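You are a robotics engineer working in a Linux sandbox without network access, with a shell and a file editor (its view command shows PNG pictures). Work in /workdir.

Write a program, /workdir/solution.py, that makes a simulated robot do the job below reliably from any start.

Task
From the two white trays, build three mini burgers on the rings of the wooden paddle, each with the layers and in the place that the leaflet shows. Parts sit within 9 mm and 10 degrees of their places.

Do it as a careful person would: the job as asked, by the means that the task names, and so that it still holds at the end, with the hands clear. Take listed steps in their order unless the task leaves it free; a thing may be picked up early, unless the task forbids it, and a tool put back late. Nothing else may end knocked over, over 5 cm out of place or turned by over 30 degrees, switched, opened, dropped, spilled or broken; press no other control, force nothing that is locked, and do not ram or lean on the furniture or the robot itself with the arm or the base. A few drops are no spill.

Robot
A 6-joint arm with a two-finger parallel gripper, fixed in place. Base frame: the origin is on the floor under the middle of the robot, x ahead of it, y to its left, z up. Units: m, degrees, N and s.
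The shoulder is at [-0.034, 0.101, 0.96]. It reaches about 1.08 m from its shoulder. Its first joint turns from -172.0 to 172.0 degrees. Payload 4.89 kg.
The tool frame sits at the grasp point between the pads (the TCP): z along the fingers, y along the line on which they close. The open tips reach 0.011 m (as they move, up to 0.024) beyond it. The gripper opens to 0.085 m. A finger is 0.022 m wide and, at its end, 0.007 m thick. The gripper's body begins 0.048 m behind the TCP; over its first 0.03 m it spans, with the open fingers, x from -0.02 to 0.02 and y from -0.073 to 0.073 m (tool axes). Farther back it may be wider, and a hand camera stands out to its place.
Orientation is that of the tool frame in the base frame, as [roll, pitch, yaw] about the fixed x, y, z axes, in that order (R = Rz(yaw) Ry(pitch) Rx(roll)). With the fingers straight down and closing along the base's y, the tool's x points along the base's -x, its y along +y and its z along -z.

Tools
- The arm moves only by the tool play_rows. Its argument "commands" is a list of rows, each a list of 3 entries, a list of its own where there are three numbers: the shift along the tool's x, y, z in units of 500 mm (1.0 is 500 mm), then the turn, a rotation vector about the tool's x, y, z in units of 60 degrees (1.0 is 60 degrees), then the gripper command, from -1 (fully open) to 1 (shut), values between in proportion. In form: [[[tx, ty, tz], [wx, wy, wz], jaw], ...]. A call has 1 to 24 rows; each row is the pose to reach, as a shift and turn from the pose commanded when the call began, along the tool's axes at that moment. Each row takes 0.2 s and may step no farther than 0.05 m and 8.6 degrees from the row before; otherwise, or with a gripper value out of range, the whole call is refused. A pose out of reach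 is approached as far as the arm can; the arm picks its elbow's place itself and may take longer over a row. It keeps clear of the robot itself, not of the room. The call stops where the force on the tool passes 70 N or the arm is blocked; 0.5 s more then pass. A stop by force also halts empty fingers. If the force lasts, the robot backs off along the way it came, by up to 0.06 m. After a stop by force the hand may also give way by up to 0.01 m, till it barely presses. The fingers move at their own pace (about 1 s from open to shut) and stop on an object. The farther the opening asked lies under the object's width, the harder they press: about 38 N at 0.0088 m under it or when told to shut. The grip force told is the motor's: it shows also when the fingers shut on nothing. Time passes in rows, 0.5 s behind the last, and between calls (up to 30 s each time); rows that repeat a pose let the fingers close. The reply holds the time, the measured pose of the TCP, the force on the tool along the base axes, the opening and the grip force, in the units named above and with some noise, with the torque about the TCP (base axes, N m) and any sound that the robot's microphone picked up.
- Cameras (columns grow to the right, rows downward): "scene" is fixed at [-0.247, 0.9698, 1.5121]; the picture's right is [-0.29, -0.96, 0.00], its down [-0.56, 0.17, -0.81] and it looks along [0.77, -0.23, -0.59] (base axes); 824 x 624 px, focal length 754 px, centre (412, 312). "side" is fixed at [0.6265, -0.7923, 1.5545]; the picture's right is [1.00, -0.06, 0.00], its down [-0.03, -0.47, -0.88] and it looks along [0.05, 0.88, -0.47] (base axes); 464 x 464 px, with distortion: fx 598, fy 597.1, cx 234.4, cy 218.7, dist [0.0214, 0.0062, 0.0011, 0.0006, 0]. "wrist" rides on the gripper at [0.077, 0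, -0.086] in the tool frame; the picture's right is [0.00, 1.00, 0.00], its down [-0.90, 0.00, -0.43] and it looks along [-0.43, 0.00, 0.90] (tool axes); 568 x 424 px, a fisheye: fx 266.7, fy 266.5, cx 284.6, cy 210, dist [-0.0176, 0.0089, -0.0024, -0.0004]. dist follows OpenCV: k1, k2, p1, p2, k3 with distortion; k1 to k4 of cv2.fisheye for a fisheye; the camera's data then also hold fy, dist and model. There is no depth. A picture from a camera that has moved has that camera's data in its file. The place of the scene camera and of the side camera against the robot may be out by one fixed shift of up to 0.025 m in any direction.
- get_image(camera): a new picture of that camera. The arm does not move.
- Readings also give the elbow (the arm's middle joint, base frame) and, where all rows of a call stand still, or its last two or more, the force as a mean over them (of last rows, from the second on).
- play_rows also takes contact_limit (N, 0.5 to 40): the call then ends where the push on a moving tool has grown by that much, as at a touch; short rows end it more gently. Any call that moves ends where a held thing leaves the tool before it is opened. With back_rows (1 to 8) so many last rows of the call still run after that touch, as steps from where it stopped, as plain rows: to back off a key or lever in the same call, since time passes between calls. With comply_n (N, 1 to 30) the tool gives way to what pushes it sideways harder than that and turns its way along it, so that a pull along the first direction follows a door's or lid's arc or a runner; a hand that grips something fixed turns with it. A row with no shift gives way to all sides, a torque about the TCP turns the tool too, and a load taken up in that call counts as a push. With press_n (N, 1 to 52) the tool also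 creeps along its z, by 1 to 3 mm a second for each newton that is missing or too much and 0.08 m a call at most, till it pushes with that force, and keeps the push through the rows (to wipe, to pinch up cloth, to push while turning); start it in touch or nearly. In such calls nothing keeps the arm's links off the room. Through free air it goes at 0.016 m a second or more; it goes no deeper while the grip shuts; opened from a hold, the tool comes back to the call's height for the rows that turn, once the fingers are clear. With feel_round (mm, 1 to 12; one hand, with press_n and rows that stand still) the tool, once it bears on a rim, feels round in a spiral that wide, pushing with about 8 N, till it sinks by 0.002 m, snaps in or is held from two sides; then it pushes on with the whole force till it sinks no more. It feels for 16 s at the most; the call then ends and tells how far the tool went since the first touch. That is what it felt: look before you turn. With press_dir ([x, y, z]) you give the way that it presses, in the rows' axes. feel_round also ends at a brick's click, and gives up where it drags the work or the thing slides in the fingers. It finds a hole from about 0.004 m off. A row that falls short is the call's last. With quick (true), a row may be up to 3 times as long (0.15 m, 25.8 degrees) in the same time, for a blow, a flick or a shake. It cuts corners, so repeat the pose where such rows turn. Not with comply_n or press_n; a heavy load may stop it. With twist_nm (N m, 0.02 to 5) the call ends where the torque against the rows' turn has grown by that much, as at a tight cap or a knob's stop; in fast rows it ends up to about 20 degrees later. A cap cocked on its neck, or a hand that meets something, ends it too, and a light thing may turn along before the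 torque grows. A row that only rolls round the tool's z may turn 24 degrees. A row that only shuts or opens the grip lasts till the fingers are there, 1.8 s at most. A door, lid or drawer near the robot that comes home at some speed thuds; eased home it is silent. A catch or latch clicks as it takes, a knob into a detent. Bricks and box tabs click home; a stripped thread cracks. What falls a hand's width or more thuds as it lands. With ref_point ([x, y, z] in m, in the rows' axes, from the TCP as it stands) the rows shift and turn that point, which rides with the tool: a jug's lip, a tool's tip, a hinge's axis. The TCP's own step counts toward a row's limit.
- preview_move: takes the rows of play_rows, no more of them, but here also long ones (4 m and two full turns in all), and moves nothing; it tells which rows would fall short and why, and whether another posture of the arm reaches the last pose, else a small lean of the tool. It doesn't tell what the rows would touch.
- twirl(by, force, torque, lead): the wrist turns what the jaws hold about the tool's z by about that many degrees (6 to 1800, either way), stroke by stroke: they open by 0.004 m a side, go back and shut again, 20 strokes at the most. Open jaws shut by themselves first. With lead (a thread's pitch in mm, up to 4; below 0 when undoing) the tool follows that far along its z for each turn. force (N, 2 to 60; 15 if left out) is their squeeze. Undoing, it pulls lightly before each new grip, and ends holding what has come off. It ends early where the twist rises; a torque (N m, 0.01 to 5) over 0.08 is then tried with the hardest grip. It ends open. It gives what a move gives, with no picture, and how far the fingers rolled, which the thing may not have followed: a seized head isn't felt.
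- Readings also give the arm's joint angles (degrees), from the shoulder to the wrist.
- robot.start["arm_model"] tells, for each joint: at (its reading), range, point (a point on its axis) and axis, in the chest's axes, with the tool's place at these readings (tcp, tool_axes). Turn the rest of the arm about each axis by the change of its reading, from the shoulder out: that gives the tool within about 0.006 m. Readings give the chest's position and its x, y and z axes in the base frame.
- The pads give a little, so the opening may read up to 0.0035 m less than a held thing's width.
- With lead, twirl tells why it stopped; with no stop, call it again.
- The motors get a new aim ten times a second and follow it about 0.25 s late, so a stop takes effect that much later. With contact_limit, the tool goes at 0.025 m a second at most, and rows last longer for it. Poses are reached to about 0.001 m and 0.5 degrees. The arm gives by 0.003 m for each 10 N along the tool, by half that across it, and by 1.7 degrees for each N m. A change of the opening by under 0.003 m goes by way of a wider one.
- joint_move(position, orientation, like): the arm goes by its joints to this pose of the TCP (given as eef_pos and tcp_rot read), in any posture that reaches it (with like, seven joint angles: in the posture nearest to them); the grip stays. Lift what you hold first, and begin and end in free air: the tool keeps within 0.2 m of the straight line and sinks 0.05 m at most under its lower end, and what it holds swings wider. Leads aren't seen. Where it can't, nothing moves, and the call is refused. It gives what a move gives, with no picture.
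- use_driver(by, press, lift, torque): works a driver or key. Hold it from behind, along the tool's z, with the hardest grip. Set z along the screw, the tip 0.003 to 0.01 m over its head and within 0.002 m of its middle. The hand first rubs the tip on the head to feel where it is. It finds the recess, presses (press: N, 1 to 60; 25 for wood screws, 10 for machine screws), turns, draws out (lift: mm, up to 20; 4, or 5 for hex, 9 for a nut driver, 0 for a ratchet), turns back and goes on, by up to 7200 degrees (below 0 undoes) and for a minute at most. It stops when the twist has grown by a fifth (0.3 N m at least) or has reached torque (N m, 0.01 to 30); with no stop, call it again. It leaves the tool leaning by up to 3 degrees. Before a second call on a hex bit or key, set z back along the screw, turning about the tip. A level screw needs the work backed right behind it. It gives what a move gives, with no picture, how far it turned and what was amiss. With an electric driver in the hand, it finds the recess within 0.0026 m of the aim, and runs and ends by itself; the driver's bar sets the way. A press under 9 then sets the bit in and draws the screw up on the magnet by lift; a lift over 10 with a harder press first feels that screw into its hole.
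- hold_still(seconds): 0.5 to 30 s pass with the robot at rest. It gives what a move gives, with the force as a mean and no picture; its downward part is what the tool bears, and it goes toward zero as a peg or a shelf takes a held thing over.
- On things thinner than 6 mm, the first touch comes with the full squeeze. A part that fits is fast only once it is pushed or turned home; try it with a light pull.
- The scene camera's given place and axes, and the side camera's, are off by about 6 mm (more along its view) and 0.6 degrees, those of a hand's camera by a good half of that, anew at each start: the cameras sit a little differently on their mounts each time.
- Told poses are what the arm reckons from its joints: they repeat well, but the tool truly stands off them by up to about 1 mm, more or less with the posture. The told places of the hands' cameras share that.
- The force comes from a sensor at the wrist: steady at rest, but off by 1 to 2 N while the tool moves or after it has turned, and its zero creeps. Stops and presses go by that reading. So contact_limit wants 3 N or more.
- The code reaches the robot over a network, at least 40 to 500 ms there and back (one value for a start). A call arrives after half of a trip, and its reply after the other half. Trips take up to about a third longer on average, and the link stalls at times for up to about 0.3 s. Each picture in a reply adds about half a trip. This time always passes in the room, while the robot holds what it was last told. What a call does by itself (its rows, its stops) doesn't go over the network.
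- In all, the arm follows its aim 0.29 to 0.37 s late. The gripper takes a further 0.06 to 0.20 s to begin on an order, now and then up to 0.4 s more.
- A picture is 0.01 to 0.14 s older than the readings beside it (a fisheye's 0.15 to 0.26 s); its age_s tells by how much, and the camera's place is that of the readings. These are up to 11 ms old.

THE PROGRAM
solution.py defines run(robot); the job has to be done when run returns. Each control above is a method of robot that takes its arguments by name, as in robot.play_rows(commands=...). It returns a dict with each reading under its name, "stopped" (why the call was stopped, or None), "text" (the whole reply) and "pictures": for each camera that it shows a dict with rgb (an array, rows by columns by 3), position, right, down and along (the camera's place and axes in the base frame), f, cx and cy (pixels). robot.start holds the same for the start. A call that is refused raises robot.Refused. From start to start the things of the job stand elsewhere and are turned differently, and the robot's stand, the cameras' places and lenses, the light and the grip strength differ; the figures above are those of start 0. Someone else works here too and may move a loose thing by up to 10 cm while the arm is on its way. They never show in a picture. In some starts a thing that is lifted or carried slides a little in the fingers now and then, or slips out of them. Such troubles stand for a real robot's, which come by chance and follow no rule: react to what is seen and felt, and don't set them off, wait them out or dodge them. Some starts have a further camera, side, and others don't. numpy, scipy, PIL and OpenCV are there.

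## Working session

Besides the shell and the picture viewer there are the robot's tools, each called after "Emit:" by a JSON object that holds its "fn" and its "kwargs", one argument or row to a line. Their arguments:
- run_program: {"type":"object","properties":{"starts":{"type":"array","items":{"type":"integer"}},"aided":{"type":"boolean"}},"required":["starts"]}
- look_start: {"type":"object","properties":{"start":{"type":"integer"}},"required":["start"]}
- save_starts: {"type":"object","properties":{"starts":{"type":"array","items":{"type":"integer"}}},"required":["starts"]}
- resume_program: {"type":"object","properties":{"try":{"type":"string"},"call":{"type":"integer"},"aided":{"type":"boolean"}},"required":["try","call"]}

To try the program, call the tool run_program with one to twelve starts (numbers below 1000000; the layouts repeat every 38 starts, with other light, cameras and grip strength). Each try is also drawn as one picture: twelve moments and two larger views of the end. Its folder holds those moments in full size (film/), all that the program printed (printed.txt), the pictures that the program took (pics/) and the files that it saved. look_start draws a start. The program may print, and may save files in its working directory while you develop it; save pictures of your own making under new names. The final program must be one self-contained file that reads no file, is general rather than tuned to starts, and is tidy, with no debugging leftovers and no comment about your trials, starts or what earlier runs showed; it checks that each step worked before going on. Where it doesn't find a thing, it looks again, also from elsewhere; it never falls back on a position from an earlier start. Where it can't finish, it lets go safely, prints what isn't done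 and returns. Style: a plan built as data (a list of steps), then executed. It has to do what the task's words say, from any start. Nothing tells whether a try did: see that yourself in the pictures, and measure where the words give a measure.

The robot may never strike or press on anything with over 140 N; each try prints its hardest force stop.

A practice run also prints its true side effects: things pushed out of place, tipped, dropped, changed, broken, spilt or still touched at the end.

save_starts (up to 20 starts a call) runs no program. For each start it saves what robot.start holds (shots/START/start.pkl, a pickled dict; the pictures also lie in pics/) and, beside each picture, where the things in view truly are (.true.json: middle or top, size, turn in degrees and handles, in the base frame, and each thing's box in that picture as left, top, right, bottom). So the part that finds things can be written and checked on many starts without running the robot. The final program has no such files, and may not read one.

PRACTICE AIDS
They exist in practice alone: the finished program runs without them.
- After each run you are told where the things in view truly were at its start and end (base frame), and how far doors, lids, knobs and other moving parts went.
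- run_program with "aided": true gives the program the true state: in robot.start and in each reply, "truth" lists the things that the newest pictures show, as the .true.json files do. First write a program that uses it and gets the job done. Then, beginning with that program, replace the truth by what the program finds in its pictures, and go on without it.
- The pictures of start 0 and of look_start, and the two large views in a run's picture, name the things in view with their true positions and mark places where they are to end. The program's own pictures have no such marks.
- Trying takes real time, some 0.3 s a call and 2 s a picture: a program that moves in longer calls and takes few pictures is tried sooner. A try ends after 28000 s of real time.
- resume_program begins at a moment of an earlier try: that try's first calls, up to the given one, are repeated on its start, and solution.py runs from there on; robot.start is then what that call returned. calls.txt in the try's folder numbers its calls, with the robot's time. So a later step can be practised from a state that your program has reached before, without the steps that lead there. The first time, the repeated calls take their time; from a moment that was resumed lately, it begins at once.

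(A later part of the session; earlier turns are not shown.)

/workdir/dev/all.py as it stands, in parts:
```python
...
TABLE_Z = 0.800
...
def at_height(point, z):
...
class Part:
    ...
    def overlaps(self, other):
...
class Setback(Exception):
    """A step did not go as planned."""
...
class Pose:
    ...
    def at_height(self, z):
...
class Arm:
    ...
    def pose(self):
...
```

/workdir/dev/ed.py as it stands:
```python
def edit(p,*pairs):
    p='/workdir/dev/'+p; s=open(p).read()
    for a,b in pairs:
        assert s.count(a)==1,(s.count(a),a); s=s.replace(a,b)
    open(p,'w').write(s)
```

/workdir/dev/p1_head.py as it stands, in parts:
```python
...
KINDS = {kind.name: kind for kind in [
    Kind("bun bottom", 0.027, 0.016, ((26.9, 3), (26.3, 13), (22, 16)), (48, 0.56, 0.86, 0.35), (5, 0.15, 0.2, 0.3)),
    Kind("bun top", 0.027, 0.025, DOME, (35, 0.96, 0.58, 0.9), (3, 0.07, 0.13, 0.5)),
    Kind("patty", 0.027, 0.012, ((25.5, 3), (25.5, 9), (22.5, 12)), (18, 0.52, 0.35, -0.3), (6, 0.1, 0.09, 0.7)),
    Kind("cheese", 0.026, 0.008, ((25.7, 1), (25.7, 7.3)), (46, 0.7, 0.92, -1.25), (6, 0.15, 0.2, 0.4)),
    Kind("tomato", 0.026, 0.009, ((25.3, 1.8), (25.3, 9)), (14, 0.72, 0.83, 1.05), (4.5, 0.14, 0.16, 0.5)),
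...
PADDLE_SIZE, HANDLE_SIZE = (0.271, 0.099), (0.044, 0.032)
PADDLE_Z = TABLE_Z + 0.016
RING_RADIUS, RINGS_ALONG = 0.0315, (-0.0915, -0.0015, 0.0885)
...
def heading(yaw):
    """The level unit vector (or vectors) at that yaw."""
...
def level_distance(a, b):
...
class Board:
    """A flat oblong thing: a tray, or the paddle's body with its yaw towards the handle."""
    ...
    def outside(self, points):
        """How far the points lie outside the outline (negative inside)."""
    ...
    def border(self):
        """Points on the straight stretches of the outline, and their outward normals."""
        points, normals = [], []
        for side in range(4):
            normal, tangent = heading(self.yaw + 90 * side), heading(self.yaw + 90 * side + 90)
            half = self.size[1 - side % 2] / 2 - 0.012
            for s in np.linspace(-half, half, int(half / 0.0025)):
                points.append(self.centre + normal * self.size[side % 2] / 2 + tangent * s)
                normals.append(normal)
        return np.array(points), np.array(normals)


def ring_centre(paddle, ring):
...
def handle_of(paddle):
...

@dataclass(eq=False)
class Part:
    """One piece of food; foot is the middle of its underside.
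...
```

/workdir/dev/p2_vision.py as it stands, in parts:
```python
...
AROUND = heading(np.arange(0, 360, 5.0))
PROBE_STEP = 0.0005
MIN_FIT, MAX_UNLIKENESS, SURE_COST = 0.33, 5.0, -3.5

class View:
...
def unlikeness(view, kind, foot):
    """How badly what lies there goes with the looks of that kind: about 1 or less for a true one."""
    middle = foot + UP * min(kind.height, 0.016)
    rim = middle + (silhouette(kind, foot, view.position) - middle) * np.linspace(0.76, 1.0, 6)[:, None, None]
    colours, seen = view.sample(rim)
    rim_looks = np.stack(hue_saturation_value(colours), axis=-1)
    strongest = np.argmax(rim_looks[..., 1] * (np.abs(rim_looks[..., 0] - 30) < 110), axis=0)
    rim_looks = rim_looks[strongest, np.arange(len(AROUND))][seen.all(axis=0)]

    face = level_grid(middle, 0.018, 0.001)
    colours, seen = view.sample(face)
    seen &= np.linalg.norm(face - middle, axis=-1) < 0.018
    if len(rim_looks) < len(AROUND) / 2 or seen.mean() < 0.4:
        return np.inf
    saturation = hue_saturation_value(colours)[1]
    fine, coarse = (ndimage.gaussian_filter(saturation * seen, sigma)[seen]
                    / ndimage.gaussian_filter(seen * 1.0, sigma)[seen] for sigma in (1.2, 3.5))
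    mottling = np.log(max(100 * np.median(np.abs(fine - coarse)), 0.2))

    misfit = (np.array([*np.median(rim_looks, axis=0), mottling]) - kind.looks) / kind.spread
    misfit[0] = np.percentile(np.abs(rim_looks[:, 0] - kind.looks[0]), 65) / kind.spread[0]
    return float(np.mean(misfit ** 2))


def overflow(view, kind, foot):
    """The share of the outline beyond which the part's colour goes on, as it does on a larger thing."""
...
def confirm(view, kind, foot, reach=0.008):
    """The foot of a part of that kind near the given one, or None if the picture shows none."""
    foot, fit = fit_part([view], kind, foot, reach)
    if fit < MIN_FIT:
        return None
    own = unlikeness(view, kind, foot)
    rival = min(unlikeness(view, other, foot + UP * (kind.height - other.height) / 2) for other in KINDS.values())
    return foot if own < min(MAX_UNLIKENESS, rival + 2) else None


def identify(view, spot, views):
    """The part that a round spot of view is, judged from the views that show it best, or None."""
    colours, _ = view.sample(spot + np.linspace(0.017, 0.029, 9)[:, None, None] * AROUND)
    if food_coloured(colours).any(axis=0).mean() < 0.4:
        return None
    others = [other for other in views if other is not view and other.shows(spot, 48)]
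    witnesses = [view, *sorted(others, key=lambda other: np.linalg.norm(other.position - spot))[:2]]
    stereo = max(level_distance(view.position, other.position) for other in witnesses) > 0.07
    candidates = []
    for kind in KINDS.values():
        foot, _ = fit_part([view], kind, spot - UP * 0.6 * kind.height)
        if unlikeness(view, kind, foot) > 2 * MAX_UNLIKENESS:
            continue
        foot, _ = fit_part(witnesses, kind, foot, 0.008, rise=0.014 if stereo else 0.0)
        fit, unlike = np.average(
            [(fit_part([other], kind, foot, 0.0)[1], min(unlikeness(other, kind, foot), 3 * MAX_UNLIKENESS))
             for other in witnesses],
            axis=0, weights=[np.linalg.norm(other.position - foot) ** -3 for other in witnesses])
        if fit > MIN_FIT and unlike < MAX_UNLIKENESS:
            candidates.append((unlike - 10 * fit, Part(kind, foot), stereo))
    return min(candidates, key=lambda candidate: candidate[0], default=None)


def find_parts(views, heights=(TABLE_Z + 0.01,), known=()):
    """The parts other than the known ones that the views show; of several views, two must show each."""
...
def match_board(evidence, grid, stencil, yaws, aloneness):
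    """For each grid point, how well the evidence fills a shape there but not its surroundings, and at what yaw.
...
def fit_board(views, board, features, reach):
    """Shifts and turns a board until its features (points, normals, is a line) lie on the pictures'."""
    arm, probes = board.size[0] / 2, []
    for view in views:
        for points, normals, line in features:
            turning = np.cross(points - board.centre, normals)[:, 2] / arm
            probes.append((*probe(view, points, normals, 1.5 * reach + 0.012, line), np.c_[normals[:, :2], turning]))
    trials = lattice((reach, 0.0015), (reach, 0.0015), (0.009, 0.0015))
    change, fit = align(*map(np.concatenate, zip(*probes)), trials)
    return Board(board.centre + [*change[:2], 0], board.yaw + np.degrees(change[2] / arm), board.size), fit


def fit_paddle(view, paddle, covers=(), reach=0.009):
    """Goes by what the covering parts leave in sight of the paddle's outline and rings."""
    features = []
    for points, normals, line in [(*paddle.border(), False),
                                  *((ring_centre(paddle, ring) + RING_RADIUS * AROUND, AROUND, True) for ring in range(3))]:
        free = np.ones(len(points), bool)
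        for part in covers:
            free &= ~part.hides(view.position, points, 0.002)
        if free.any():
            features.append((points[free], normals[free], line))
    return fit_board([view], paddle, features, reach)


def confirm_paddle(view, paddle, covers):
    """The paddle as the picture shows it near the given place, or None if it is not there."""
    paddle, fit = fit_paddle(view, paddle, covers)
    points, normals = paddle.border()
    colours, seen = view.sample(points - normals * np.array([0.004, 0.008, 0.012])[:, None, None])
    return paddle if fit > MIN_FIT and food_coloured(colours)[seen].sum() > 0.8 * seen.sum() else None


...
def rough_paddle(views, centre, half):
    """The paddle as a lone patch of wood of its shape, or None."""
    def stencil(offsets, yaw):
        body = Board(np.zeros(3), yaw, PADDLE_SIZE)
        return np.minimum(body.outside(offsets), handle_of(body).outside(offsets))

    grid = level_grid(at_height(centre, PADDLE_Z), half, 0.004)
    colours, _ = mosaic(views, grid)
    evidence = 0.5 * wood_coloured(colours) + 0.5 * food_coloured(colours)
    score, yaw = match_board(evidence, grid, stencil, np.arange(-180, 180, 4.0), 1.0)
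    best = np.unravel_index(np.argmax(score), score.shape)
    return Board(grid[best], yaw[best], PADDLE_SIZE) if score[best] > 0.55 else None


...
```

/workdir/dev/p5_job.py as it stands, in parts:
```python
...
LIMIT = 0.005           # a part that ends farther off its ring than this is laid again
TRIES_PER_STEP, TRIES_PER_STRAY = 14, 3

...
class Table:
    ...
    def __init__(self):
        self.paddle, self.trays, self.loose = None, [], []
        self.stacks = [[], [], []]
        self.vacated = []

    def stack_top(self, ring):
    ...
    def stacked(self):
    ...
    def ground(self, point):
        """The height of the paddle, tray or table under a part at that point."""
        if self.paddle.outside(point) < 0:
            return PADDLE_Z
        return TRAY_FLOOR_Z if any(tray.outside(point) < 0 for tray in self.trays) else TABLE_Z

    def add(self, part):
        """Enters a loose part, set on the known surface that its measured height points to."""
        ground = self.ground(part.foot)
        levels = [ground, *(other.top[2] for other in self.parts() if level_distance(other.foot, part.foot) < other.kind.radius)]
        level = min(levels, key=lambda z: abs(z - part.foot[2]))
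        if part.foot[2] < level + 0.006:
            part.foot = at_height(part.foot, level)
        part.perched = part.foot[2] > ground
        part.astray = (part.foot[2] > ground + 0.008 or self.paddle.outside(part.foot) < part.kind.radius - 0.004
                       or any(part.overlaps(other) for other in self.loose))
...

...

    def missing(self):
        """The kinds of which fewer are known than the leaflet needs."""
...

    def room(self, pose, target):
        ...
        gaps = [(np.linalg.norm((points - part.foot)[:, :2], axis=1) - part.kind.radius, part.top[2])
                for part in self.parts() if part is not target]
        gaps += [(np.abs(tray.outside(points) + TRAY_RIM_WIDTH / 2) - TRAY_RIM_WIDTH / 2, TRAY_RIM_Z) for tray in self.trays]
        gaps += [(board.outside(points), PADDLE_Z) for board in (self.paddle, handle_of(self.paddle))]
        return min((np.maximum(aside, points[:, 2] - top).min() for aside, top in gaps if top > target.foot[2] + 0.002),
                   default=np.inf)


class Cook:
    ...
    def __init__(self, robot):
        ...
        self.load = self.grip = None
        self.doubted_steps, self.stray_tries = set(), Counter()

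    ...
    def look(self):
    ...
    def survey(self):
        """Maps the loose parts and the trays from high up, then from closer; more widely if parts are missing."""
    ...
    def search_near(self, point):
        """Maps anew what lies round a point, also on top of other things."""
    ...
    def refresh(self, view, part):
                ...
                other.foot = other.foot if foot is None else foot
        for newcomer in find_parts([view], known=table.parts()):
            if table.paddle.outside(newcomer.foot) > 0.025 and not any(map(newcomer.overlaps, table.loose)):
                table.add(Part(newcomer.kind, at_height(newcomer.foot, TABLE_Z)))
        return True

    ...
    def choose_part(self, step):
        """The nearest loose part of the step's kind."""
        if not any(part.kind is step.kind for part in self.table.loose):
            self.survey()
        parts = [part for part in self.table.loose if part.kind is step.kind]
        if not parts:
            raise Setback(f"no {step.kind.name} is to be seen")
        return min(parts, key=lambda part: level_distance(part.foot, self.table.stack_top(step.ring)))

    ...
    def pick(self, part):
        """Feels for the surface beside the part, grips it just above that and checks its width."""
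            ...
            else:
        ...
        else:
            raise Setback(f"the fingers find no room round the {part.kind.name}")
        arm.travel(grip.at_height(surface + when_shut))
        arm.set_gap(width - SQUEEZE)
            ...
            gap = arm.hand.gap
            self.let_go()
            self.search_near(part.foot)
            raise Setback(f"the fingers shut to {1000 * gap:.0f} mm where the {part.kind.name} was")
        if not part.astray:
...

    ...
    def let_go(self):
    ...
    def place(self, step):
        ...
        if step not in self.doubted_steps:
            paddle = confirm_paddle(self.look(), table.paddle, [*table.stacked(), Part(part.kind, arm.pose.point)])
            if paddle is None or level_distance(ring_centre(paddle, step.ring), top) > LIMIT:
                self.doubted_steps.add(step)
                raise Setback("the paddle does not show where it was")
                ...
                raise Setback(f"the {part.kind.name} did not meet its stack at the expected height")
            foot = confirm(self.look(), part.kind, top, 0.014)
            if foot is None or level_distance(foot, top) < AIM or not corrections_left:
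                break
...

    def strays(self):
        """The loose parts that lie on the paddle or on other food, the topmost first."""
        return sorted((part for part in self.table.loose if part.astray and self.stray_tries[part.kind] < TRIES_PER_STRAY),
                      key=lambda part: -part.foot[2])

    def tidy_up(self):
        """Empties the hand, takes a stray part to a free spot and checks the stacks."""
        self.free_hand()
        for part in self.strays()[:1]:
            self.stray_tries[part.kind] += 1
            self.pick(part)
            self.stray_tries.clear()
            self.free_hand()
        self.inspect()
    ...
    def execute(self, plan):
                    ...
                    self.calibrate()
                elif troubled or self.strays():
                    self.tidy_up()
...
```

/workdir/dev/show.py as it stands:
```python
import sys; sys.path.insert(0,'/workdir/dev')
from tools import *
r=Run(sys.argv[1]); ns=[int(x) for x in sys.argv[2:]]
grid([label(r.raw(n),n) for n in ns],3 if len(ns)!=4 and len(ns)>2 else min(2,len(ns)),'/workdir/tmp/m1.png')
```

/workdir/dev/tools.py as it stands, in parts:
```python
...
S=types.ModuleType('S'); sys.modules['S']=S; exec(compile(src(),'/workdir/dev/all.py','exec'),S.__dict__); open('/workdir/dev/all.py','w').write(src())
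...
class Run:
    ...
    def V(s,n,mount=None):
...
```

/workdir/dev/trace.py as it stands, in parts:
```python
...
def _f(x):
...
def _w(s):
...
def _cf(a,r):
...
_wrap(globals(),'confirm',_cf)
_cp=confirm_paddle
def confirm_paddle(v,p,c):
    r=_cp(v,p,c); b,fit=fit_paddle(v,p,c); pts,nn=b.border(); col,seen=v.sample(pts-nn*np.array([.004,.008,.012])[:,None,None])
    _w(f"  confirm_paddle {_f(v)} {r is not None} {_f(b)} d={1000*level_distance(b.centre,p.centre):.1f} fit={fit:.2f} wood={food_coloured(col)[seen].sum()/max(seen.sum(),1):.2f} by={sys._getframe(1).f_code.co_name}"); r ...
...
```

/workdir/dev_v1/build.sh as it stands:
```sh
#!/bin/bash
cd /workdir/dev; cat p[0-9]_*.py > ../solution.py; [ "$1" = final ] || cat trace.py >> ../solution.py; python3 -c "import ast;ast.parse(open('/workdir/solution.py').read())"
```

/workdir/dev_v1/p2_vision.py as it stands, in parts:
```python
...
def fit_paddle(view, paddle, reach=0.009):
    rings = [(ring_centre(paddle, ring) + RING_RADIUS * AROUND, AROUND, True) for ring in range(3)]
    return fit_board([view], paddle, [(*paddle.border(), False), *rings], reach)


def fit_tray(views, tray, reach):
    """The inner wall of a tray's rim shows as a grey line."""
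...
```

View /workdir/tmp/m1.png

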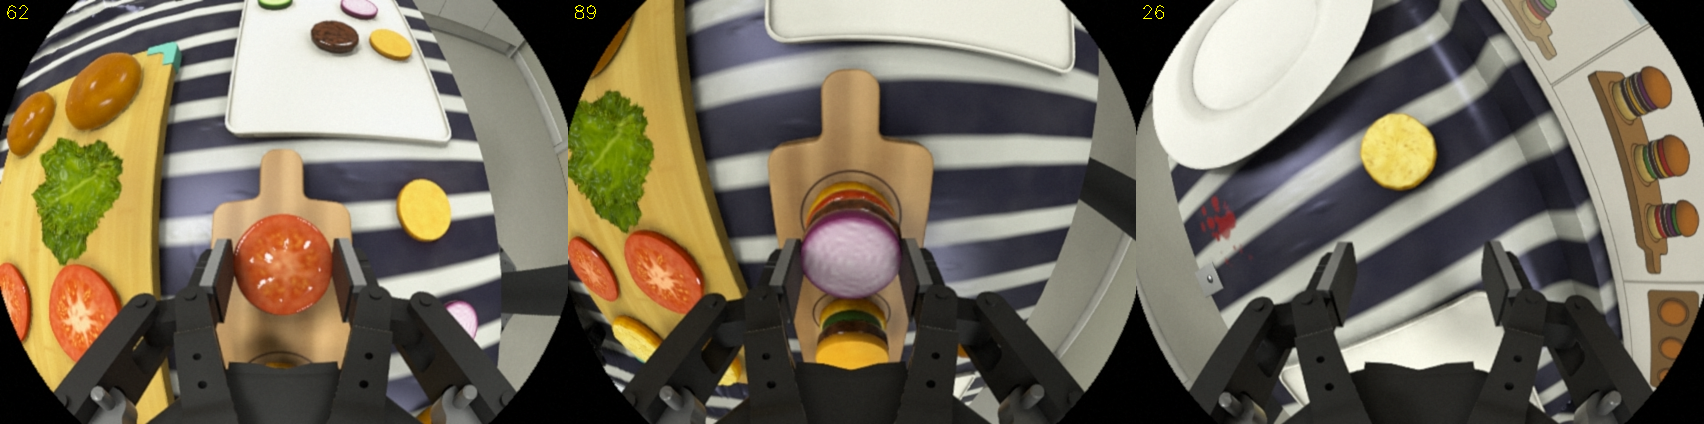

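```bash
cd /workdir/dev; python3 - <<'EOF'
from ed import edit
edit('p2_vision.py',
("MIN_FIT, MAX_UNLIKENESS, SURE_COST = 0.33, 5.0, -3.5","MIN_FIT, MAX_OVERFLOW, MAX_UNLIKENESS, SURE_COST = 0.33, 0.35, 5.0, -3.5"),
("    if fit < MIN_FIT:\n        return None\n    own","    if fit < MIN_FIT or overflow(view, kind, foot) > MAX_OVERFLOW:\n        return None\n    own"),
("np.linspace(0.76, 1.0, 6)","np.linspace(0.76, 0.98, 6)"),
('''        fit, unlike = np.average(
            [(fit_part([other], kind, foot, 0.0)[1], min(unlikeness(other, kind, foot), 3 * MAX_UNLIKENESS))
             for other in witnesses],
''','''        fit, spill, unlike = np.average(
            [(fit_part([other], kind, foot, 0.0)[1], overflow(other, kind, foot),
              min(unlikeness(other, kind, foot), 3 * MAX_UNLIKENESS)) for other in witnesses],
'''),
("if fit > MIN_FIT and unlike < MAX_UNLIKENESS:","if fit > MIN_FIT and spill < MAX_OVERFLOW and unlike < MAX_UNLIKENESS:"),
('''    features = []
    for points, normals, line in [(*paddle.border(), False),
                                  *((ring_centre(paddle, ring) + RING_RADIUS * AROUND, AROUND, True) for ring in range(3))]:
        free = np.ones(len(points), bool)
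''','''    rings = [(ring_centre(paddle, ring) + RING_RADIUS * AROUND, AROUND, True) for ring in range(3)]
    features = []
    for points, normals, line in [(*paddle.border(), False), (*handle_of(paddle).border(), False), *rings]:
        free = line | (outside_paddle(paddle, points + 0.002 * normals) > 0)
'''),
('''    def stencil(offsets, yaw):
        body = Board(np.zeros(3), yaw, PADDLE_SIZE)
        return np.minimum(body.outside(offsets), handle_of(body).outside(offsets))

''',''),
("match_board(evidence, grid, stencil, np.arange(-180, 180, 4.0), 1.0)","match_board(evidence, grid, lambda offsets, a: outside_paddle(Board(np.zeros(3), a, PADDLE_SIZE), offsets),\n                             np.arange(-180, 180, 4.0), 1.0)"))
edit('p1_head.py',("half = self.size[1 - side % 2] / 2 - 0.012","half = self.size[1 - side % 2] / 2 - 0.009"),
('''@dataclass(eq=False)
class Part''','''def outside_paddle(paddle, points):
    return np.minimum(paddle.outside(points), handle_of(paddle).outside(points))


@dataclass(eq=False)
class Part'''))
edit('p5_job.py',
("        gaps += [(board.outside(points), PADDLE_Z) for board in (self.paddle, handle_of(self.paddle))]\n","        gaps.append((outside_paddle(self.paddle, points), PADDLE_Z))\n"),
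("        if self.paddle.outside(point) < 0:","        if outside_paddle(self.paddle, point) < 0:"),
("or self.paddle.outside(part.foot) < part.kind.radius - 0.004","or outside_paddle(self.paddle, part.foot) < part.kind.radius - 0.004"),
("        self.vacated = []\n","        self.vacated, self.failed_grips = [], []\n"),
('''    def missing(self):''','''    def failures(self, part):
        """How often the fingers have found no hold where the part lies."""
        return sum(np.linalg.norm(spot - part.foot) < 0.02 for spot in self.failed_grips)

    def strays(self):
        """The loose parts that lie on the paddle or on other food, the topmost first."""
        return sorted((part for part in self.loose if part.astray and self.failures(part) < TRIES_PER_STRAY),
                      key=lambda part: -part.foot[2])

    def missing(self):'''),
("TRIES_PER_STRAY = 14, 3","TRIES_PER_STRAY = 14, 2"),
("self.doubted_steps, self.stray_tries = set(), Counter()","self.doubted_steps = set()"),
('''        """The nearest loose part of the step's kind."""
        if not any(part.kind is step.kind for part in self.table.loose):
            self.survey()
        parts = [part for part in self.table.loose if part.kind is step.kind]
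''','''        """The nearest loose part of the step's kind, among those that have given the least trouble."""
        table = self.table
        if not any(part.kind is step.kind for part in table.loose):
            self.survey()
        parts = [part for part in table.loose if part.kind is step.kind]
'''),
("key=lambda part: level_distance(part.foot, self.table.stack_top(step.ring)))","key=lambda part: (table.failures(part), level_distance(part.foot, table.stack_top(step.ring))))"),
('''        else:
            raise Setback(f"the fingers find no room''','''        else:
            self.table.failed_grips.append(part.foot)
            self.search_near(part.foot)
            raise Setback(f"the fingers find no room'''),
('''            self.let_go()
            self.search_near(part.foot)
''','''            self.table.failed_grips.append(part.foot)
            self.let_go()
            self.search_near(part.foot)
'''),
('''            foot = confirm(self.look(), part.kind, top, 0.014)
            if foot is None or level''','''            foot, fit = fit_part([self.look()], part.kind, top, 0.014)
            if fit < MIN_FIT or level'''),
('''    def strays(self):
        """The loose parts that lie on the paddle or on other food, the topmost first."""
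        return sorted((part for part in self.table.loose if part.astray and self.stray_tries[part.kind] < TRIES_PER_STRAY),
                      key=lambda part: -part.foot[2])

''',''),
('''        for part in self.strays()[:1]:
            self.stray_tries[part.kind] += 1
            self.pick(part)
            self.stray_tries.clear()
''','''        for part in self.table.strays()[:1]:
            self.pick(part)
'''),
("troubled or self.strays()","troubled or self.table.strays()"))
edit('trace.py',("_cp=confirm_paddle","""_fp=fit_part
def fit_part(*a,**k):
    r=_fp(*a,**k)
    if sys._getframe(1).f_code.co_name=='place': _w(f"  confirm [{_f(a[0][0])}, {a[1].name}, {_f(a[2])}, 0.014] -> {_f(r[0])} "+_cf((a[0][0],*a[1:]),r))
    return r
_cp=confirm_paddle"""))
EOF
python3 t4.py | cut -c1-150; python3 replay.py 007_start0 007_start20 | grep -E 'FALSE|onion|cucum|007'; cat > ../tmp/a.py <<'EOF'
import sys; sys.path.insert(0,'/workdir/dev')
from tools import *
rng=np.random.default_rng(0); fp=0;N=0
for d in ('007_start0','007_start20'):
  r=Run(d)
  for n,m in enumerate(r.meta,1):
    if m[3] and not r.meta[n-2][3]:
        T=S.Board(*m[7],S.PADDLE_SIZE); C=[S.Part(S.KINDS[a],b) for a,b in [*m[6],m[3]]]
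        v=r.V(n); b,fit=S.fit_paddle(v,T,C)
        print(n,round(np.degrees(np.arcsin(m[1][2,0]))),round(fit,2),round(1000*S.level_distance(b.centre,T.centre),1),end=' | ')
        for _ in range(12):
            H=S.Board(T.centre+rng.uniform(.02,.1)*S.heading(rng.uniform(0,360)),T.yaw,T.size); c=S.confirm_paddle(v,H,C); N+=1
            fp+= c is not None and S.level_distance(c.centre,H.centre)<.005
print(fp,N)
r=Run('007_start20'); P=S.find_parts([r.V(n) for n in range(6,19)]); print(len(P))
EOF
python3 ../tmp/a.py; ./build.sh
```

```text
20 12 {'tomato': 1, 'bun top': 3, 'patty': 4, 'cheese': 1, 'onion': 1, 'cucumber': 1, 'bun bottom': 1} [0.0029 0.0034] 1.8 [([0.285, 0.693], -45), ([0
23 13 {'tomato': 1, 'bun top': 3, 'cheese': 1, 'cucumber': 2, 'patty': 4, 'bun bottom': 1, 'onion': 1} [0.002  0.0018] 1.7 [([0.39, 0.658], -45), ([0.
24 13 {'tomato': 1, 'bun top': 3, 'cucumber': 2, 'patty': 4, 'onion': 2, 'bun bottom': 1} [0.0042 0.0025] 1.4 [([0.721, 0.325], -45), ([0.281, 0.764],
29 12 {'tomato': 2, 'bun top': 3, 'patty': 4, 'onion': 1, 'bun bottom': 1, 'cucumber': 1} [0.0039 0.0056] 1.7 [([0.792, 0.325], -45), ([0.354, 0.764],
38 15 {'bun top': 3, 'cheese': 2, 'cucumber': 2, 'patty': 4, 'bun bottom': 3, 'onion': 1} [0.0024 0.0018] 1.7 [([0.862, 0.323], -45), ([0.423, 0.756],
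13 14 {'tomato': 1, 'cheese': 2, 'cucumber': 1, 'bun top': 3, 'patty': 3, 'bun bottom': 2, 'onion': 2} [0.0015 0.0046] 1.7 [([0.354, 0.765], -45), ([0
27 13 {'cheese': 2, 'bun top': 3, 'patty': 3, 'cucumber': 2, 'bun bottom': 2, 'onion': 1} [0.0015 0.0021] 1.6 [([0.757, 0.288], -45), ([0.32, 0.722], 
35 13 {'tomato': 1, 'cheese': 1, 'patty': 4, 'bun top': 2, 'cucumber': 2, 'bun bottom': 2, 'onion': 1} [0.0035 0.0028] 2.1 [([0.756, 0.218], -45), ([0
007_start0 26 bun bottom refresh 0.16 278.1 0.0
007_start0 77 patty place 0.47 0.8 0.41
007_start0 85 cheese place 0.59 1.2 0.44
007_start20 143 bun top refresh 0.13 707.2 0.0
FALSE       cucumber    n=  7 ok=  0 fit [0.41 0.44 0.47] unl [4.78 5.16 5.42] over [0.66 0.67 0.68]
FALSE       tomato      n= 79 ok=  0 fit [0.37 0.39 0.47] unl [0.34 0.74 1.84] over [0.48 0.53 0.6 ]
check_stack cucumber    n= 16 ok= 16 fit [0.66 0.71 0.71] unl [0.31 0.99 1.09] over [0. 0. 0.]
check_stack onion       n= 15 ok= 15 fit [0.56 0.59 0.66] unl [0.45 0.63 1.46] over [0.   0.   0.01]
place       cucumber    n=  3 ok=  3 fit [0.76 0.77 0.81] unl [0.52 0.75 0.86] over [0. 0. 0.]
place       onion       n=  3 ok=  3 fit [0.72 0.74 0.75] unl [1.15 1.17 3.28] over [0. 0. 0.]
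refresh     cucumber    n=  5 ok=  5 fit [0.67 0.71 0.77] unl [0.16 0.28 0.49] over [0. 0. 0.]
refresh     onion       n=  6 ok=  6 fit [0.65 0.7  0.74] unl [0.19 0.24 0.69] over [0. 0. 0.]
19 24 0.73 3.2 | 23 0 0.8 1.3 | 50 40 0.67 1.6 | 54 24 0.66 0.3 | 58 0 0.76 1.8 | 62 40 0.6 3.3 | 65 0 0.73 1.5 | 68 0 0.76 0.8 | 72 0 0.75 1.0 | 76 0 0.73 1.3 | 80 0 0.74 0.7 | 84 0 0.73 0.8 | 88 0 0.71 1.3 | 92 0 0.73 0.9 | 96 15 0.71 1.0 | 100 24 0.69 0.5 | 104 0 0.66 1.7 | 108 0 0.71 0.7 | 112 0 0.69 0.6 | 21 0 0.74 1.1 | 38 0 0.8 0.6 | 42 0 0.8 0.5 | 46 0 0.72 1.1 | 50 0 0.79 0.6 | 89 0 0.78 0.4 | 93 0 0.77 0.9 | 97 0 0.76 0.8 | 101 0 0.75 0.8 | 105 0 0.75 0.8 | 149 0 0.75 0.6 | 5 360
18
```

Emit:
{"fn": "run_program", "kwargs": {
  "starts": [23,24,29,38],
  "aided": true
}}

```text
start 23: the program ran to its end; ended at 582 s after 283 calls; force stops 0; side effects: none; picture: runs/008_start23/film.png
truly, at the start (base frame, m): serving paddle middle [0.629, 0.46, 0.808], turned -45.0 degrees; mini bun bottom middle [0.251, 0.773, 0.808], turned 42.0 degrees; fried mini patty middle [0.342, 0.61, 0.81], turned 2.0 degrees; cheese round middle [0.808, 0.132, 0.808], turned -43.0 degrees; fried mini patty middle [0.373, 0.771, 0.81], turned -134.0 degrees; onion slice middle [0.89, 0.034, 0.804], turned -52.0 degrees; mini bun top middle [0.402, 0.46, 0.812], turned 179.0 degrees; mini bun bottom middle [0.198, 0.696, 0.808], turned 130.0 degrees; cucumber slice middle [0.767, 0.279, 0.808], turned 96.0 degrees; fried mini patty middle [0.482, 0.624, 0.81], turned 59.0 degrees; cheese round middle [0.875, 0.267, 0.808], turned -76.0 degrees; small tomato slice middle [0.593, 0.321, 0.804], turned -78.0 degrees; mini bun top middle [0.468, 0.396, 0.812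], turned -178.0 degrees; mini bun bottom middle [0.331, 0.841, 0.808], turned -3.0 degrees; small tomato slice middle [1.013, 0.134, 0.804], turned -135.0 degrees; fried mini patty middle [0.827, 0.219, 0.81], turned 143.0 degrees
truly, at the end (base frame, m): serving paddle middle [0.629, 0.46, 0.808], turned -45.0 degrees; mini bun bottom middle [0.614, 0.477, 0.824], turned 42.0 degrees; fried mini patty middle [0.615, 0.477, 0.847], turned -73.0 degrees; cheese round middle [0.616, 0.475, 0.857], turned 42.0 degrees; fried mini patty middle [0.55, 0.539, 0.858], turned 166.0 degrees; onion slice middle [0.552, 0.539, 0.868], turned -52.0 degrees; mini bun top middle [0.679, 0.412, 0.883], turned 180.0 degrees; mini bun bottom middle [0.678, 0.413, 0.824], turned 130.0 degrees; cucumber slice middle [0.615, 0.475, 0.836], turned 56.0 degrees; fried mini patty middle [0.55, 0.54, 0.838], turned 60.0 degrees; cheese round middle [0.551, 0.539, 0.848], turned -151.0 degrees; small tomato slice middle [0.679, 0.412, 0.836], turned -78.0 degrees; mini bun top middle [0.616, 0.475, 0.882], turned -178.0 degrees; mini bun bottom middle [0.55, 0.54, 0.824], turned -18.0 degrees; small tomato slice middle [0.616, 0.475, 0.865], turned -140.0 degrees; fried mini patty middle [0.679, 0.412, 0.847], turned 143.0 degrees
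All three burgers are built.

start 24: the program ran to its end; ended at 591 s after 295 calls; force stops 0; side effects: none; picture: runs/008_start24/film.png
truly, at the start (base frame, m): serving paddle middle [0.523, 0.566, 0.808], turned -45.0 degrees; mini bun bottom middle [0.175, 0.776, 0.812], turned -45.0 degrees; fried mini patty middle [0.235, 0.716, 0.81], turned 2.0 degrees; cheese round middle [0.805, 0.12, 0.804], turned 28.0 degrees; fried mini patty middle [0.283, 0.764, 0.81], turned 143.0 degrees; onion slice middle [0.516, 0.401, 0.804], turned -171.0 degrees; mini bun top middle [0.371, 0.549, 0.812], turned -38.0 degrees; mini bun bottom middle [0.223, 0.824, 0.812], turned 96.0 degrees; cucumber slice middle [0.661, 0.385, 0.808], turned 96.0 degrees; fried mini patty middle [0.33, 0.811, 0.81], turned -76.0 degrees; cheese round middle [0.869, 0.22, 0.804], turned 36.0 degrees; small tomato slice middle [0.442, 0.461, 0.804], turned 169.0 degrees; mini bun top middle [0.318, 0.673, 0.816], turned 164.0 degrees; mini bun bottom middle [0.114, 0.847, 0.808], turned 38.0 degrees; small tomato slice middle [0.781, 0.265, 0.808], turned -170.0 degrees; fried mini patty middle [0.721, 0.325, 0.81], turned 143.0 degrees
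truly, at the end (base frame, m): serving paddle middle [0.523, 0.566, 0.808], turned -45.0 degrees; mini bun bottom middle [0.506, 0.582, 0.824], turned -101.0 degrees; fried mini patty middle [0.443, 0.644, 0.858], turned -73.0 degrees; cheese round middle [0.507, 0.581, 0.857], turned 28.0 degrees; fried mini patty middle [0.443, 0.645, 0.838], turned 93.0 degrees; onion slice middle [0.571, 0.517, 0.857], turned -170.0 degrees; mini bun top middle [0.508, 0.58, 0.882], turned -38.0 degrees; mini bun bottom middle [0.443, 0.645, 0.824], turned 56.0 degrees; cucumber slice middle [0.508, 0.58, 0.836], turned 56.0 degrees; fried mini patty middle [0.506, 0.582, 0.847], turned -2.0 degrees; cheese round middle [0.444, 0.644, 0.848], turned 36.0 degrees; small tomato slice middle [0.572, 0.517, 0.836], turned 169.0 degrees; mini bun top middle [0.572, 0.516, 0.883], turned 164.0 degrees; mini bun bottom middle [0.57, 0.518, 0.824], turned 34.0 degrees; small tomato slice middle [0.507, 0.581, 0.865], turned -169.0 degrees; fried mini patty middle [0.571, 0.518, 0.847], turned -177.0 degrees
Setback with the tomato as layer 2 on ring 3: the move ended early (stopped in row 12: the held thing left the tool; the commanded pose is now the measured one).
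All three burgers are built.

start 29: the program ran to its end; ended at 691 s after 314 calls; force stops 0; side effects: none; picture: runs/008_start29/film.png
truly, at the start (base frame, m): serving paddle middle [0.617, 0.588, 0.808], turned -47.0 degrees; mini bun bottom middle [0.246, 0.776, 0.812], turned -45.0 degrees; fried mini patty middle [0.411, 0.549, 0.806], turned 30.0 degrees; cheese round middle [0.706, 0.222, 0.804], turned 37.0 degrees; fried mini patty middle [0.354, 0.764, 0.81], turned 143.0 degrees; onion slice middle [0.805, 0.218, 0.808], turned 49.0 degrees; mini bun top middle [0.383, 0.679, 0.816], turned 55.0 degrees; mini bun bottom middle [0.293, 0.824, 0.812], turned 96.0 degrees; cucumber slice middle [0.602, 0.332, 0.804], turned 133.0 degrees; fried mini patty middle [0.328, 0.963, 0.807], turned -20.0 degrees; cheese round middle [0.986, 0.213, 0.804], turned 110.0 degrees; small tomato slice middle [0.557, 0.389, 0.804], turned 67.0 degrees; mini bun top middle [0.519, 0.468, 0.812], turned 152.0 degrees; mini bun bottom middle [0.228, 0.887, 0.808], turned -131.0 degrees; small tomato slice middle [0.653, 0.273, 0.804], turned 40.0 degrees; fried mini patty middle [0.808, 0.349, 0.81], turned -165.0 degrees
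truly, at the end (base frame, m): serving paddle middle [0.617, 0.588, 0.808], turned -47.0 degrees; mini bun bottom middle [0.601, 0.605, 0.824], turned -102.0 degrees; fried mini patty middle [0.539, 0.668, 0.838], turned 29.0 degrees; cheese round middle [0.54, 0.669, 0.848], turned 126.0 degrees; fried mini patty middle [0.602, 0.603, 0.847], turned 142.0 degrees; onion slice middle [0.54, 0.668, 0.868], turned -7.0 degrees; mini bun top middle [0.663, 0.539, 0.883], turned 54.0 degrees; mini bun bottom middle [0.539, 0.669, 0.824], turned 55.0 degrees; cucumber slice middle [0.602, 0.603, 0.836], turned 101.0 degrees; fried mini patty middle [0.54, 0.669, 0.858], turned 24.0 degrees; cheese round middle [0.602, 0.604, 0.857], turned 170.0 degrees; small tomato slice middle [0.664, 0.538, 0.836], turned 66.0 degrees; mini bun top middle [0.602, 0.604, 0.882], turned 148.0 degrees; mini bun bottom middle [0.663, 0.54, 0.824], turned -132.0 degrees; small tomato slice middle [0.602, 0.603, 0.865], turned -47.0 degrees; fried mini patty middle [0.664, 0.539, 0.847], turned -166.0 degrees
Setback with the tomato as layer 2 on ring 3: the fingers shut to 46 mm where the tomato was.
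Setback with the patty as layer 4 on ring 1: the paddle does not show where it was.
All three burgers are built.

start 38: the program ran to its end; ended at 557 s after 290 calls; force stops 0; side effects: none; picture: runs/008_start38/film.png
truly, at the start (base frame, m): serving paddle middle [0.687, 0.585, 0.808], turned -45.0 degrees; mini bun bottom middle [0.351, 0.801, 0.812], turned -126.0 degrees; fried mini patty middle [0.377, 0.709, 0.81], turned 3.0 degrees; cheese round middle [0.815, 0.278, 0.808], turned 2.0 degrees; fried mini patty middle [0.423, 0.758, 0.81], turned 144.0 degrees; onion slice middle [0.886, 0.243, 0.808], turned -136.0 degrees; mini bun top middle [0.438, 0.65, 0.816], turned 50.0 degrees; mini bun bottom middle [0.344, 0.936, 0.808], turned 7.0 degrees; cucumber slice middle [0.771, 0.377, 0.808], turned 144.0 degrees; fried mini patty middle [0.469, 0.806, 0.81], turned -75.0 degrees; cheese round middle [0.681, 0.421, 0.804], turned 13.0 degrees; small tomato slice middle [0.958, 0.101, 0.804], turned -63.0 degrees; mini bun top middle [0.529, 0.554, 0.812], turned 110.0 degrees; mini bun bottom middle [0.408, 0.865, 0.812], turned -122.0 degrees; small tomato slice middle [1.054, 0.24, 0.804], turned 169.0 degrees; fried mini patty middle [0.863, 0.325, 0.81], turned 143.0 degrees
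truly, at the end (base frame, m): serving paddle middle [0.687, 0.585, 0.808], turned -45.0 degrees; mini bun bottom middle [0.67, 0.6, 0.824], turned -126.0 degrees; fried mini patty middle [0.607, 0.664, 0.858], turned 73.0 degrees; cheese round middle [0.671, 0.601, 0.857], turned 71.0 degrees; fried mini patty middle [0.671, 0.6, 0.847], turned -166.0 degrees; onion slice middle [0.608, 0.663, 0.868], turned -136.0 degrees; mini bun top middle [0.734, 0.536, 0.883], turned 105.0 degrees; mini bun bottom middle [0.734, 0.537, 0.824], turned 32.0 degrees; cucumber slice middle [0.671, 0.599, 0.836], turned 144.0 degrees; fried mini patty middle [0.608, 0.663, 0.838], turned -155.0 degrees; cheese round middle [0.608, 0.664, 0.848], turned 12.0 degrees; small tomato slice middle [0.671, 0.599, 0.865], turned -63.0 degrees; mini bun top middle [0.671, 0.599, 0.882], turned 109.0 degrees; mini bun bottom middle [0.607, 0.663, 0.824], turned -67.0 degrees; small tomato slice middle [0.735, 0.535, 0.836], turned 144.0 degrees; fried mini patty middle [0.734, 0.535, 0.847], turned -168.0 degrees
All three burgers are built.
```

```bash
cd /workdir; python3 dev/stats.py runs/008*
```

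```text
008_start29 389.8   confirm [V63, patty, [0.414, 1.0712, 0.8]] -> None d=7.0 fit=0.17 unl=4.2 rival=4.1 bun bottom by=refresh
008_start29 389.8   confirm [V63, patty, [0.4612, 1.0151, 0.8]] -> None d=9.1 fit=0.14 unl=4.3 rival=5.3 bun bottom by=refresh
008_start29 389.8   confirm [V63, patty, [0.3653, 1.134, 0.8]] -> None d=10.7 fit=0.28 unl=3.8 rival=4.5 bun bottom by=refresh
008_start29 403.7   confirm_paddle V64 True B([0.6119, 0.6136, 0.816],-46.4) d=14.5 fit=0.53 wood=0.85 by=place
check_stack bun bottom  n= 38 miss=0 err 1.6/2.9 d 1.1/2.1 fit 0.61/0.56 unl 0.5/0.9 margin 2.9
check_stack bun top     n= 24 miss=0 err 1.1/2.7 d 1.3/2.1 fit 0.72/0.66 unl 0.3/0.5 margin 3.9
check_stack cheese      n= 25 miss=0 err 1.2/2.0 d 0.8/2.9 fit 0.60/0.53 unl 0.4/1.0 margin 3.6
check_stack cucumber    n= 26 miss=0 err 1.4/1.9 d 1.1/1.8 fit 0.70/0.66 unl 0.6/1.4 margin 6.6
check_stack onion       n= 24 miss=0 err 1.6/2.7 d 1.6/2.0 fit 0.63/0.53 unl 1.4/2.0 margin 6.6
check_stack patty       n= 52 miss=0 err 0.9/2.3 d 0.9/2.1 fit 0.62/0.53 unl 0.4/1.4 margin 2.6
check_stack tomato      n= 24 miss=0 err 1.1/2.3 d 0.9/2.4 fit 0.72/0.68 unl 0.5/0.7 margin 10.0
place       bun bottom  n= 12 miss=0 err 1.4/2.4 d 0.9/2.1 fit 0.69/0.65 unl 1.3/2.2 margin 2.0
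place       bun top     n= 12 miss=0 err 1.2/2.6 d 1.1/2.3 fit 0.68/0.55 unl 0.4/1.1 margin 3.8
place       cheese      n=  8 miss=0 err 1.1/1.9 d 0.8/2.5 fit 0.69/0.53 unl 0.6/1.7 margin 1.3
place       cucumber    n=  8 miss=0 err 1.5/1.8 d 1.1/1.7 fit 0.77/0.75 unl 0.9/1.2 margin 10.1
place       onion       n=  8 miss=0 err 1.0/2.1 d 1.4/1.7 fit 0.72/0.70 unl 1.2/3.7 margin 12.1
place       patty       n= 17 miss=0 err 1.1/3.1 d 1.2/2.7 fit 0.61/0.45 unl 0.7/1.0 margin 2.3
place       tomato      n=  9 miss=0 err 1.4/2.4 d 1.1/2.7 fit 0.80/0.74 unl 0.3/0.5 margin 6.2
refresh     bun bottom  n= 20 miss=0 err 1.2/2.7 d 1.1/2.4 fit 0.75/0.71 unl 0.5/1.8 margin 1.8
refresh     bun top     n= 31 miss=0 err 1.2/2.6 d 1.1/3.5 fit 0.69/0.57 unl 0.2/0.8 margin 3.7
refresh     cheese      n= 11 miss=0 err 1.5/2.0 d 0.9/1.3 fit 0.80/0.76 unl 0.4/0.9 margin 2.1
refresh     cucumber    n= 12 miss=0 err 1.5/1.8 d 0.6/1.6 fit 0.71/0.62 unl 0.3/0.6 margin 15.3
refresh     onion       n= 15 miss=0 err 1.4/2.3 d 0.6/1.8 fit 0.70/0.64 unl 0.2/0.8 margin 24.9
refresh     patty       n= 28 miss=3 err 0.8/1.9 d 0.5/4.7 fit 0.75/0.66 unl 0.3/0.6 margin 1.8
refresh     tomato      n= 13 miss=0 err 1.0/2.1 d 0.5/1.2 fit 0.83/0.81 unl 0.3/1.9 margin 8.6
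place 72 d 0.4 14.5 fit 0.74 0.53 wood 1.0 0.85
view_paddle 75 d 0.2 0.8 fit 0.66 0.51 wood 1.0 0.93
```

```bash
cd /workdir/dev; python3 - <<'EOF'
from ed import edit
edit('p5_job.py',
('''        for newcomer in find_parts([view], known=table.parts()):
            if table.paddle.outside(newcomer.foot) > 0.025 and not any(map(newcomer.overlaps, table.loose)):
                table.add(Part(newcomer.kind, at_height(newcomer.foot, TABLE_Z)))
''','''        table.glimpsed = [other for other in find_parts([view], known=table.parts()) if not other.overlaps(part)]
'''),
('''        self.paddle, self.trays, self.loose = None, [], []
        self.stacks = [[], [], []]
        self.vacated, self.failed_grips = [], []
''','''        self.paddle, self.trays = None, []
        self.loose, self.stacks = [], [[], [], []]
        self.glimpsed = []  # parts that only the newest close picture shows: kept clear of, but not used
        self.vacated, self.failed_grips = [], []
'''),
("                for part in self.parts() if part is not target]","                for part in self.parts() + self.glimpsed if part is not target]"),
('''        """Enters a loose part, set on the known surface that its measured height points to."""''',
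'''        """Enters a loose part, set on the surface that its measured height points to, unless nothing would bear it."""'''),
('''        part.astray = (part.foot[2] > ground + 0.008 or outside_paddle(self.paddle, part.foot) < part.kind.radius - 0.004
                       or any(part.overlaps(other) for other in self.loose))
        self.loose.append(part)
''','''        part.astray = outside_paddle(self.paddle, part.foot) < part.kind.radius - 0.004 or any(map(part.overlaps, self.loose))
        if part.astray or part.foot[2] < ground + 0.02:
            self.loose.append(part)
'''),
("key=lambda part: (table.failures(part), level_distance","key=lambda part: (table.failures(part), part.perched,\n                                            level_distance"),
('''            paddle = confirm_paddle(self.look(), table.paddle, [*table.stacked(), Part(part.kind, arm.pose.point)])
            if paddle is None or level_distance(ring_centre(paddle, step.ring), top) > LIMIT:
''','''            if not confirm_paddle(self.look(), table.paddle, [*table.stacked(), Part(part.kind, arm.pose.point)], 0.003):
'''))
edit('p2_vision.py',("def confirm_paddle(view, paddle, covers):","def confirm_paddle(view, paddle, covers, reach=0.009):"),("fit_paddle(view, paddle, covers)\n","fit_paddle(view, paddle, covers, reach)\n"),
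("(reach, 0.0015), (0.009, 0.0015))","(reach, 0.0015), (min(1.5 * reach, 0.009), 0.0015))"))
edit('trace.py',("def confirm_paddle(v,p,c):\n    r=_cp(v,p,c); b,fit=fit_paddle(v,p,c)","def confirm_paddle(v,p,*c):\n    r=_cp(v,p,*c); b,fit=fit_paddle(v,p,*c)"))
EOF
cat > ../tmp/a.py <<'EOF'
import sys; sys.path.insert(0,'/workdir/dev')
from tools import *
rng=np.random.default_rng(0); fp=0;N=0
for d in sorted(glob.glob('/workdir/runs/00[78]*')):
  r=Run(d.split('/')[-1])
  for n,m in enumerate(r.meta,1):
    if m[3] and not r.meta[n-2][3]:
        T=S.Board(*m[7],S.PADDLE_SIZE); C=[S.Part(S.KINDS[a],b) for a,b in [*m[6],m[3]]]
        v=r.V(n); b,fit=S.fit_paddle(v,T,C,.003)
        if fit<.62: print(d[-7:],n,round(np.degrees(np.arcsin(m[1][2,0]))),round(fit,2),round(1000*S.level_distance(b.centre,T.centre),1),S.confirm_paddle(v,T,C,.003) is not None)
        for _ in range(12):
            H=S.Board(T.centre+rng.uniform(.02,.1)*S.heading(rng.uniform(0,360)),T.yaw,T.size); c=S.confirm_paddle(v,H,C,.003); N+=1
            fp+= c is not None
print(fp,N)
EOF
python3 ../tmp/a.py; ./build.sh; python3 show.py 008_start29 62 63 64; grep -A22 'left the tool' ../runs/008_start24/trace.txt | cut -c1-260 | head -16
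```

```text
_start0 62 40 0.6 3.3 True
start23 80 0 0.62 1.2 True
start29 64 32 0.53 1.9 True
104 1236
 214.7   NOTE ['stopped in row 12: the held thing left the tool; the commanded pose is now the measured one'] at P([0.5562, 0.5105, 0.8603],135,-0) gap 0.0452
 214.7 !! perform Setback('the move ended early (stopped in row 12: the held thing left the tool; the commanded pose is now the measured one)')
 214.7 > tidy_up []
 214.7 > free_hand []
 216.7   set_gap [, 0.062] -> None 0.0623 0.1
 218.4 > search_near [, [0.5562, 0.5105, 0.8603]]
 226.1   find_parts [[V39, V40, V41], [0.81, 0.832, 0.854]] -> [<tomato [0.4633, 0.471, 0.799]>, <bun top [0.3672, 0.5499, 0.7948]>, <patty [0.721, 0.325, 0.8032]>, <onion [0.515, 0.4014, 0.8009]>, <onion [0.7084, 0.4328, 0.8024]>] 
 226.1 > inspect []
 231.1   confirm_paddle V42 True B([0.5074, 0.5804, 0.816],-45.0) d=0.7 fit=0.69 wood=1.00 by=view_paddle
 231.1   confirm [V42, patty, [0.4427, 0.6451, 0.832], 0.012] -> [0.441, 0.6449, 0.832] err=2.0 d=1.7 fit=0.64 unl=0.5 rival=4.0 tomato by=check_stack
 231.1   confirm [V42, cucumber, [0.5063, 0.5814, 0.832], 0.012] -> [0.5063, 0.5804, 0.832] err=1.8 d=1.1 fit=0.71 unl=0.8 rival=9.6 bun bottom by=check_stack
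 231.1   confirm [V42, bun bottom, [0.5699, 0.5178, 0.816], 0.012] -> [0.5683, 0.5181, 0.816] err=1.7 d=1.6 fit=0.61 unl=0.3 rival=3.7 cucumber by=check_stack
 231.1 > perform [, tomato as layer 2 on ring 3]
 231.1 > pick [, <tomato [0.4633, 0.471, 0.8]>]
 231.1   choose_grip [, <tomato [0.4633, 0.471, 0.8]>, []] -> P([0.4633, 0.471, 0.8],315,0) room=20.0
 233.8   confirm [V43, tomato, [0.4633, 0.471, 0.8], 0.014] -> [0.463, 0.4713, 0.8] err=2.1 d=0.4 fit=0.84 unl=0.3 rival=12.6 onion by=refresh
```

View /workdir/tmp/m1.png

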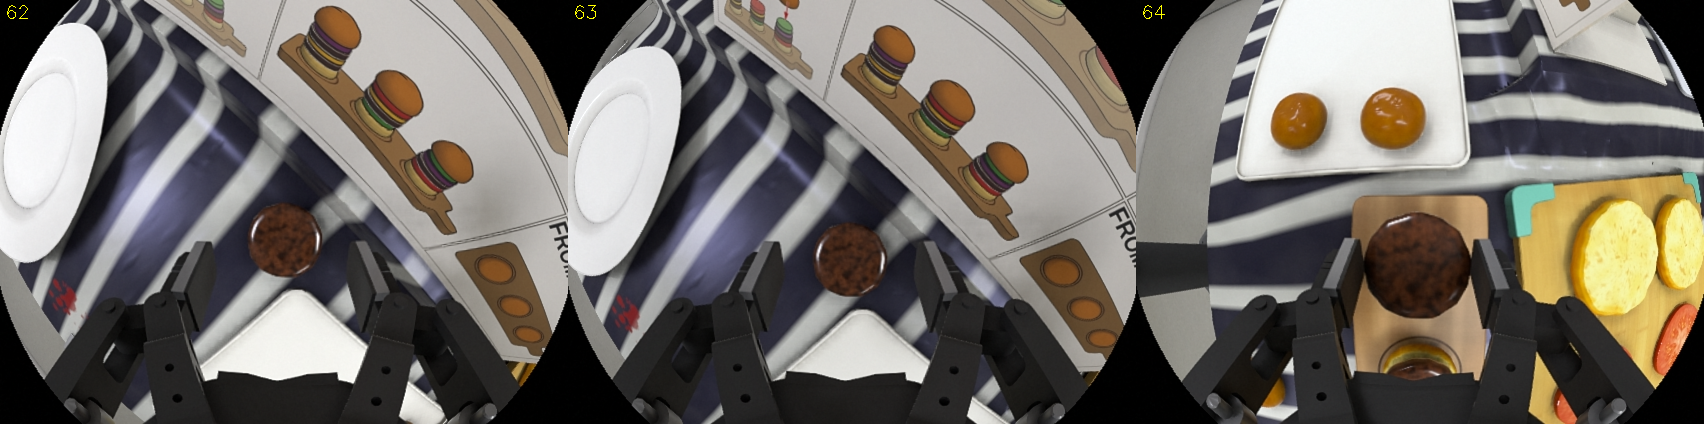

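```bash
cd /workdir/dev; python3 - <<'EOF'
from ed import edit
edit('p2_vision.py',('''    paddle, fit = fit_paddle(view, paddle, covers, reach)
    points, normals = paddle.border()
''','''    seen_as, fit = fit_paddle(view, paddle, covers, reach)
    if fit < MIN_PADDLE_FIT or level_distance(seen_as.centre, paddle.centre) > 1.8 * reach:
        return None
    points, normals = seen_as.border()
'''),("return paddle if fit > MIN_FIT and food_coloured","return seen_as if food_coloured"),
("MIN_FIT, MAX_OVERFLOW, MAX_UNLIKENESS, SURE_COST = 0.33, 0.35, 5.0, -3.5","MIN_FIT, MIN_PADDLE_FIT = 0.33, 0.38\nMAX_OVERFLOW, MAX_UNLIKENESS, SURE_COST = 0.35, 5.0, -3.5"))
EOF
python3 ../tmp/a.py; ./build.sh
```

```text
_start0 62 40 0.6 3.3 True
start23 80 0 0.62 1.2 True
start29 64 32 0.53 1.9 True
38 1236
```

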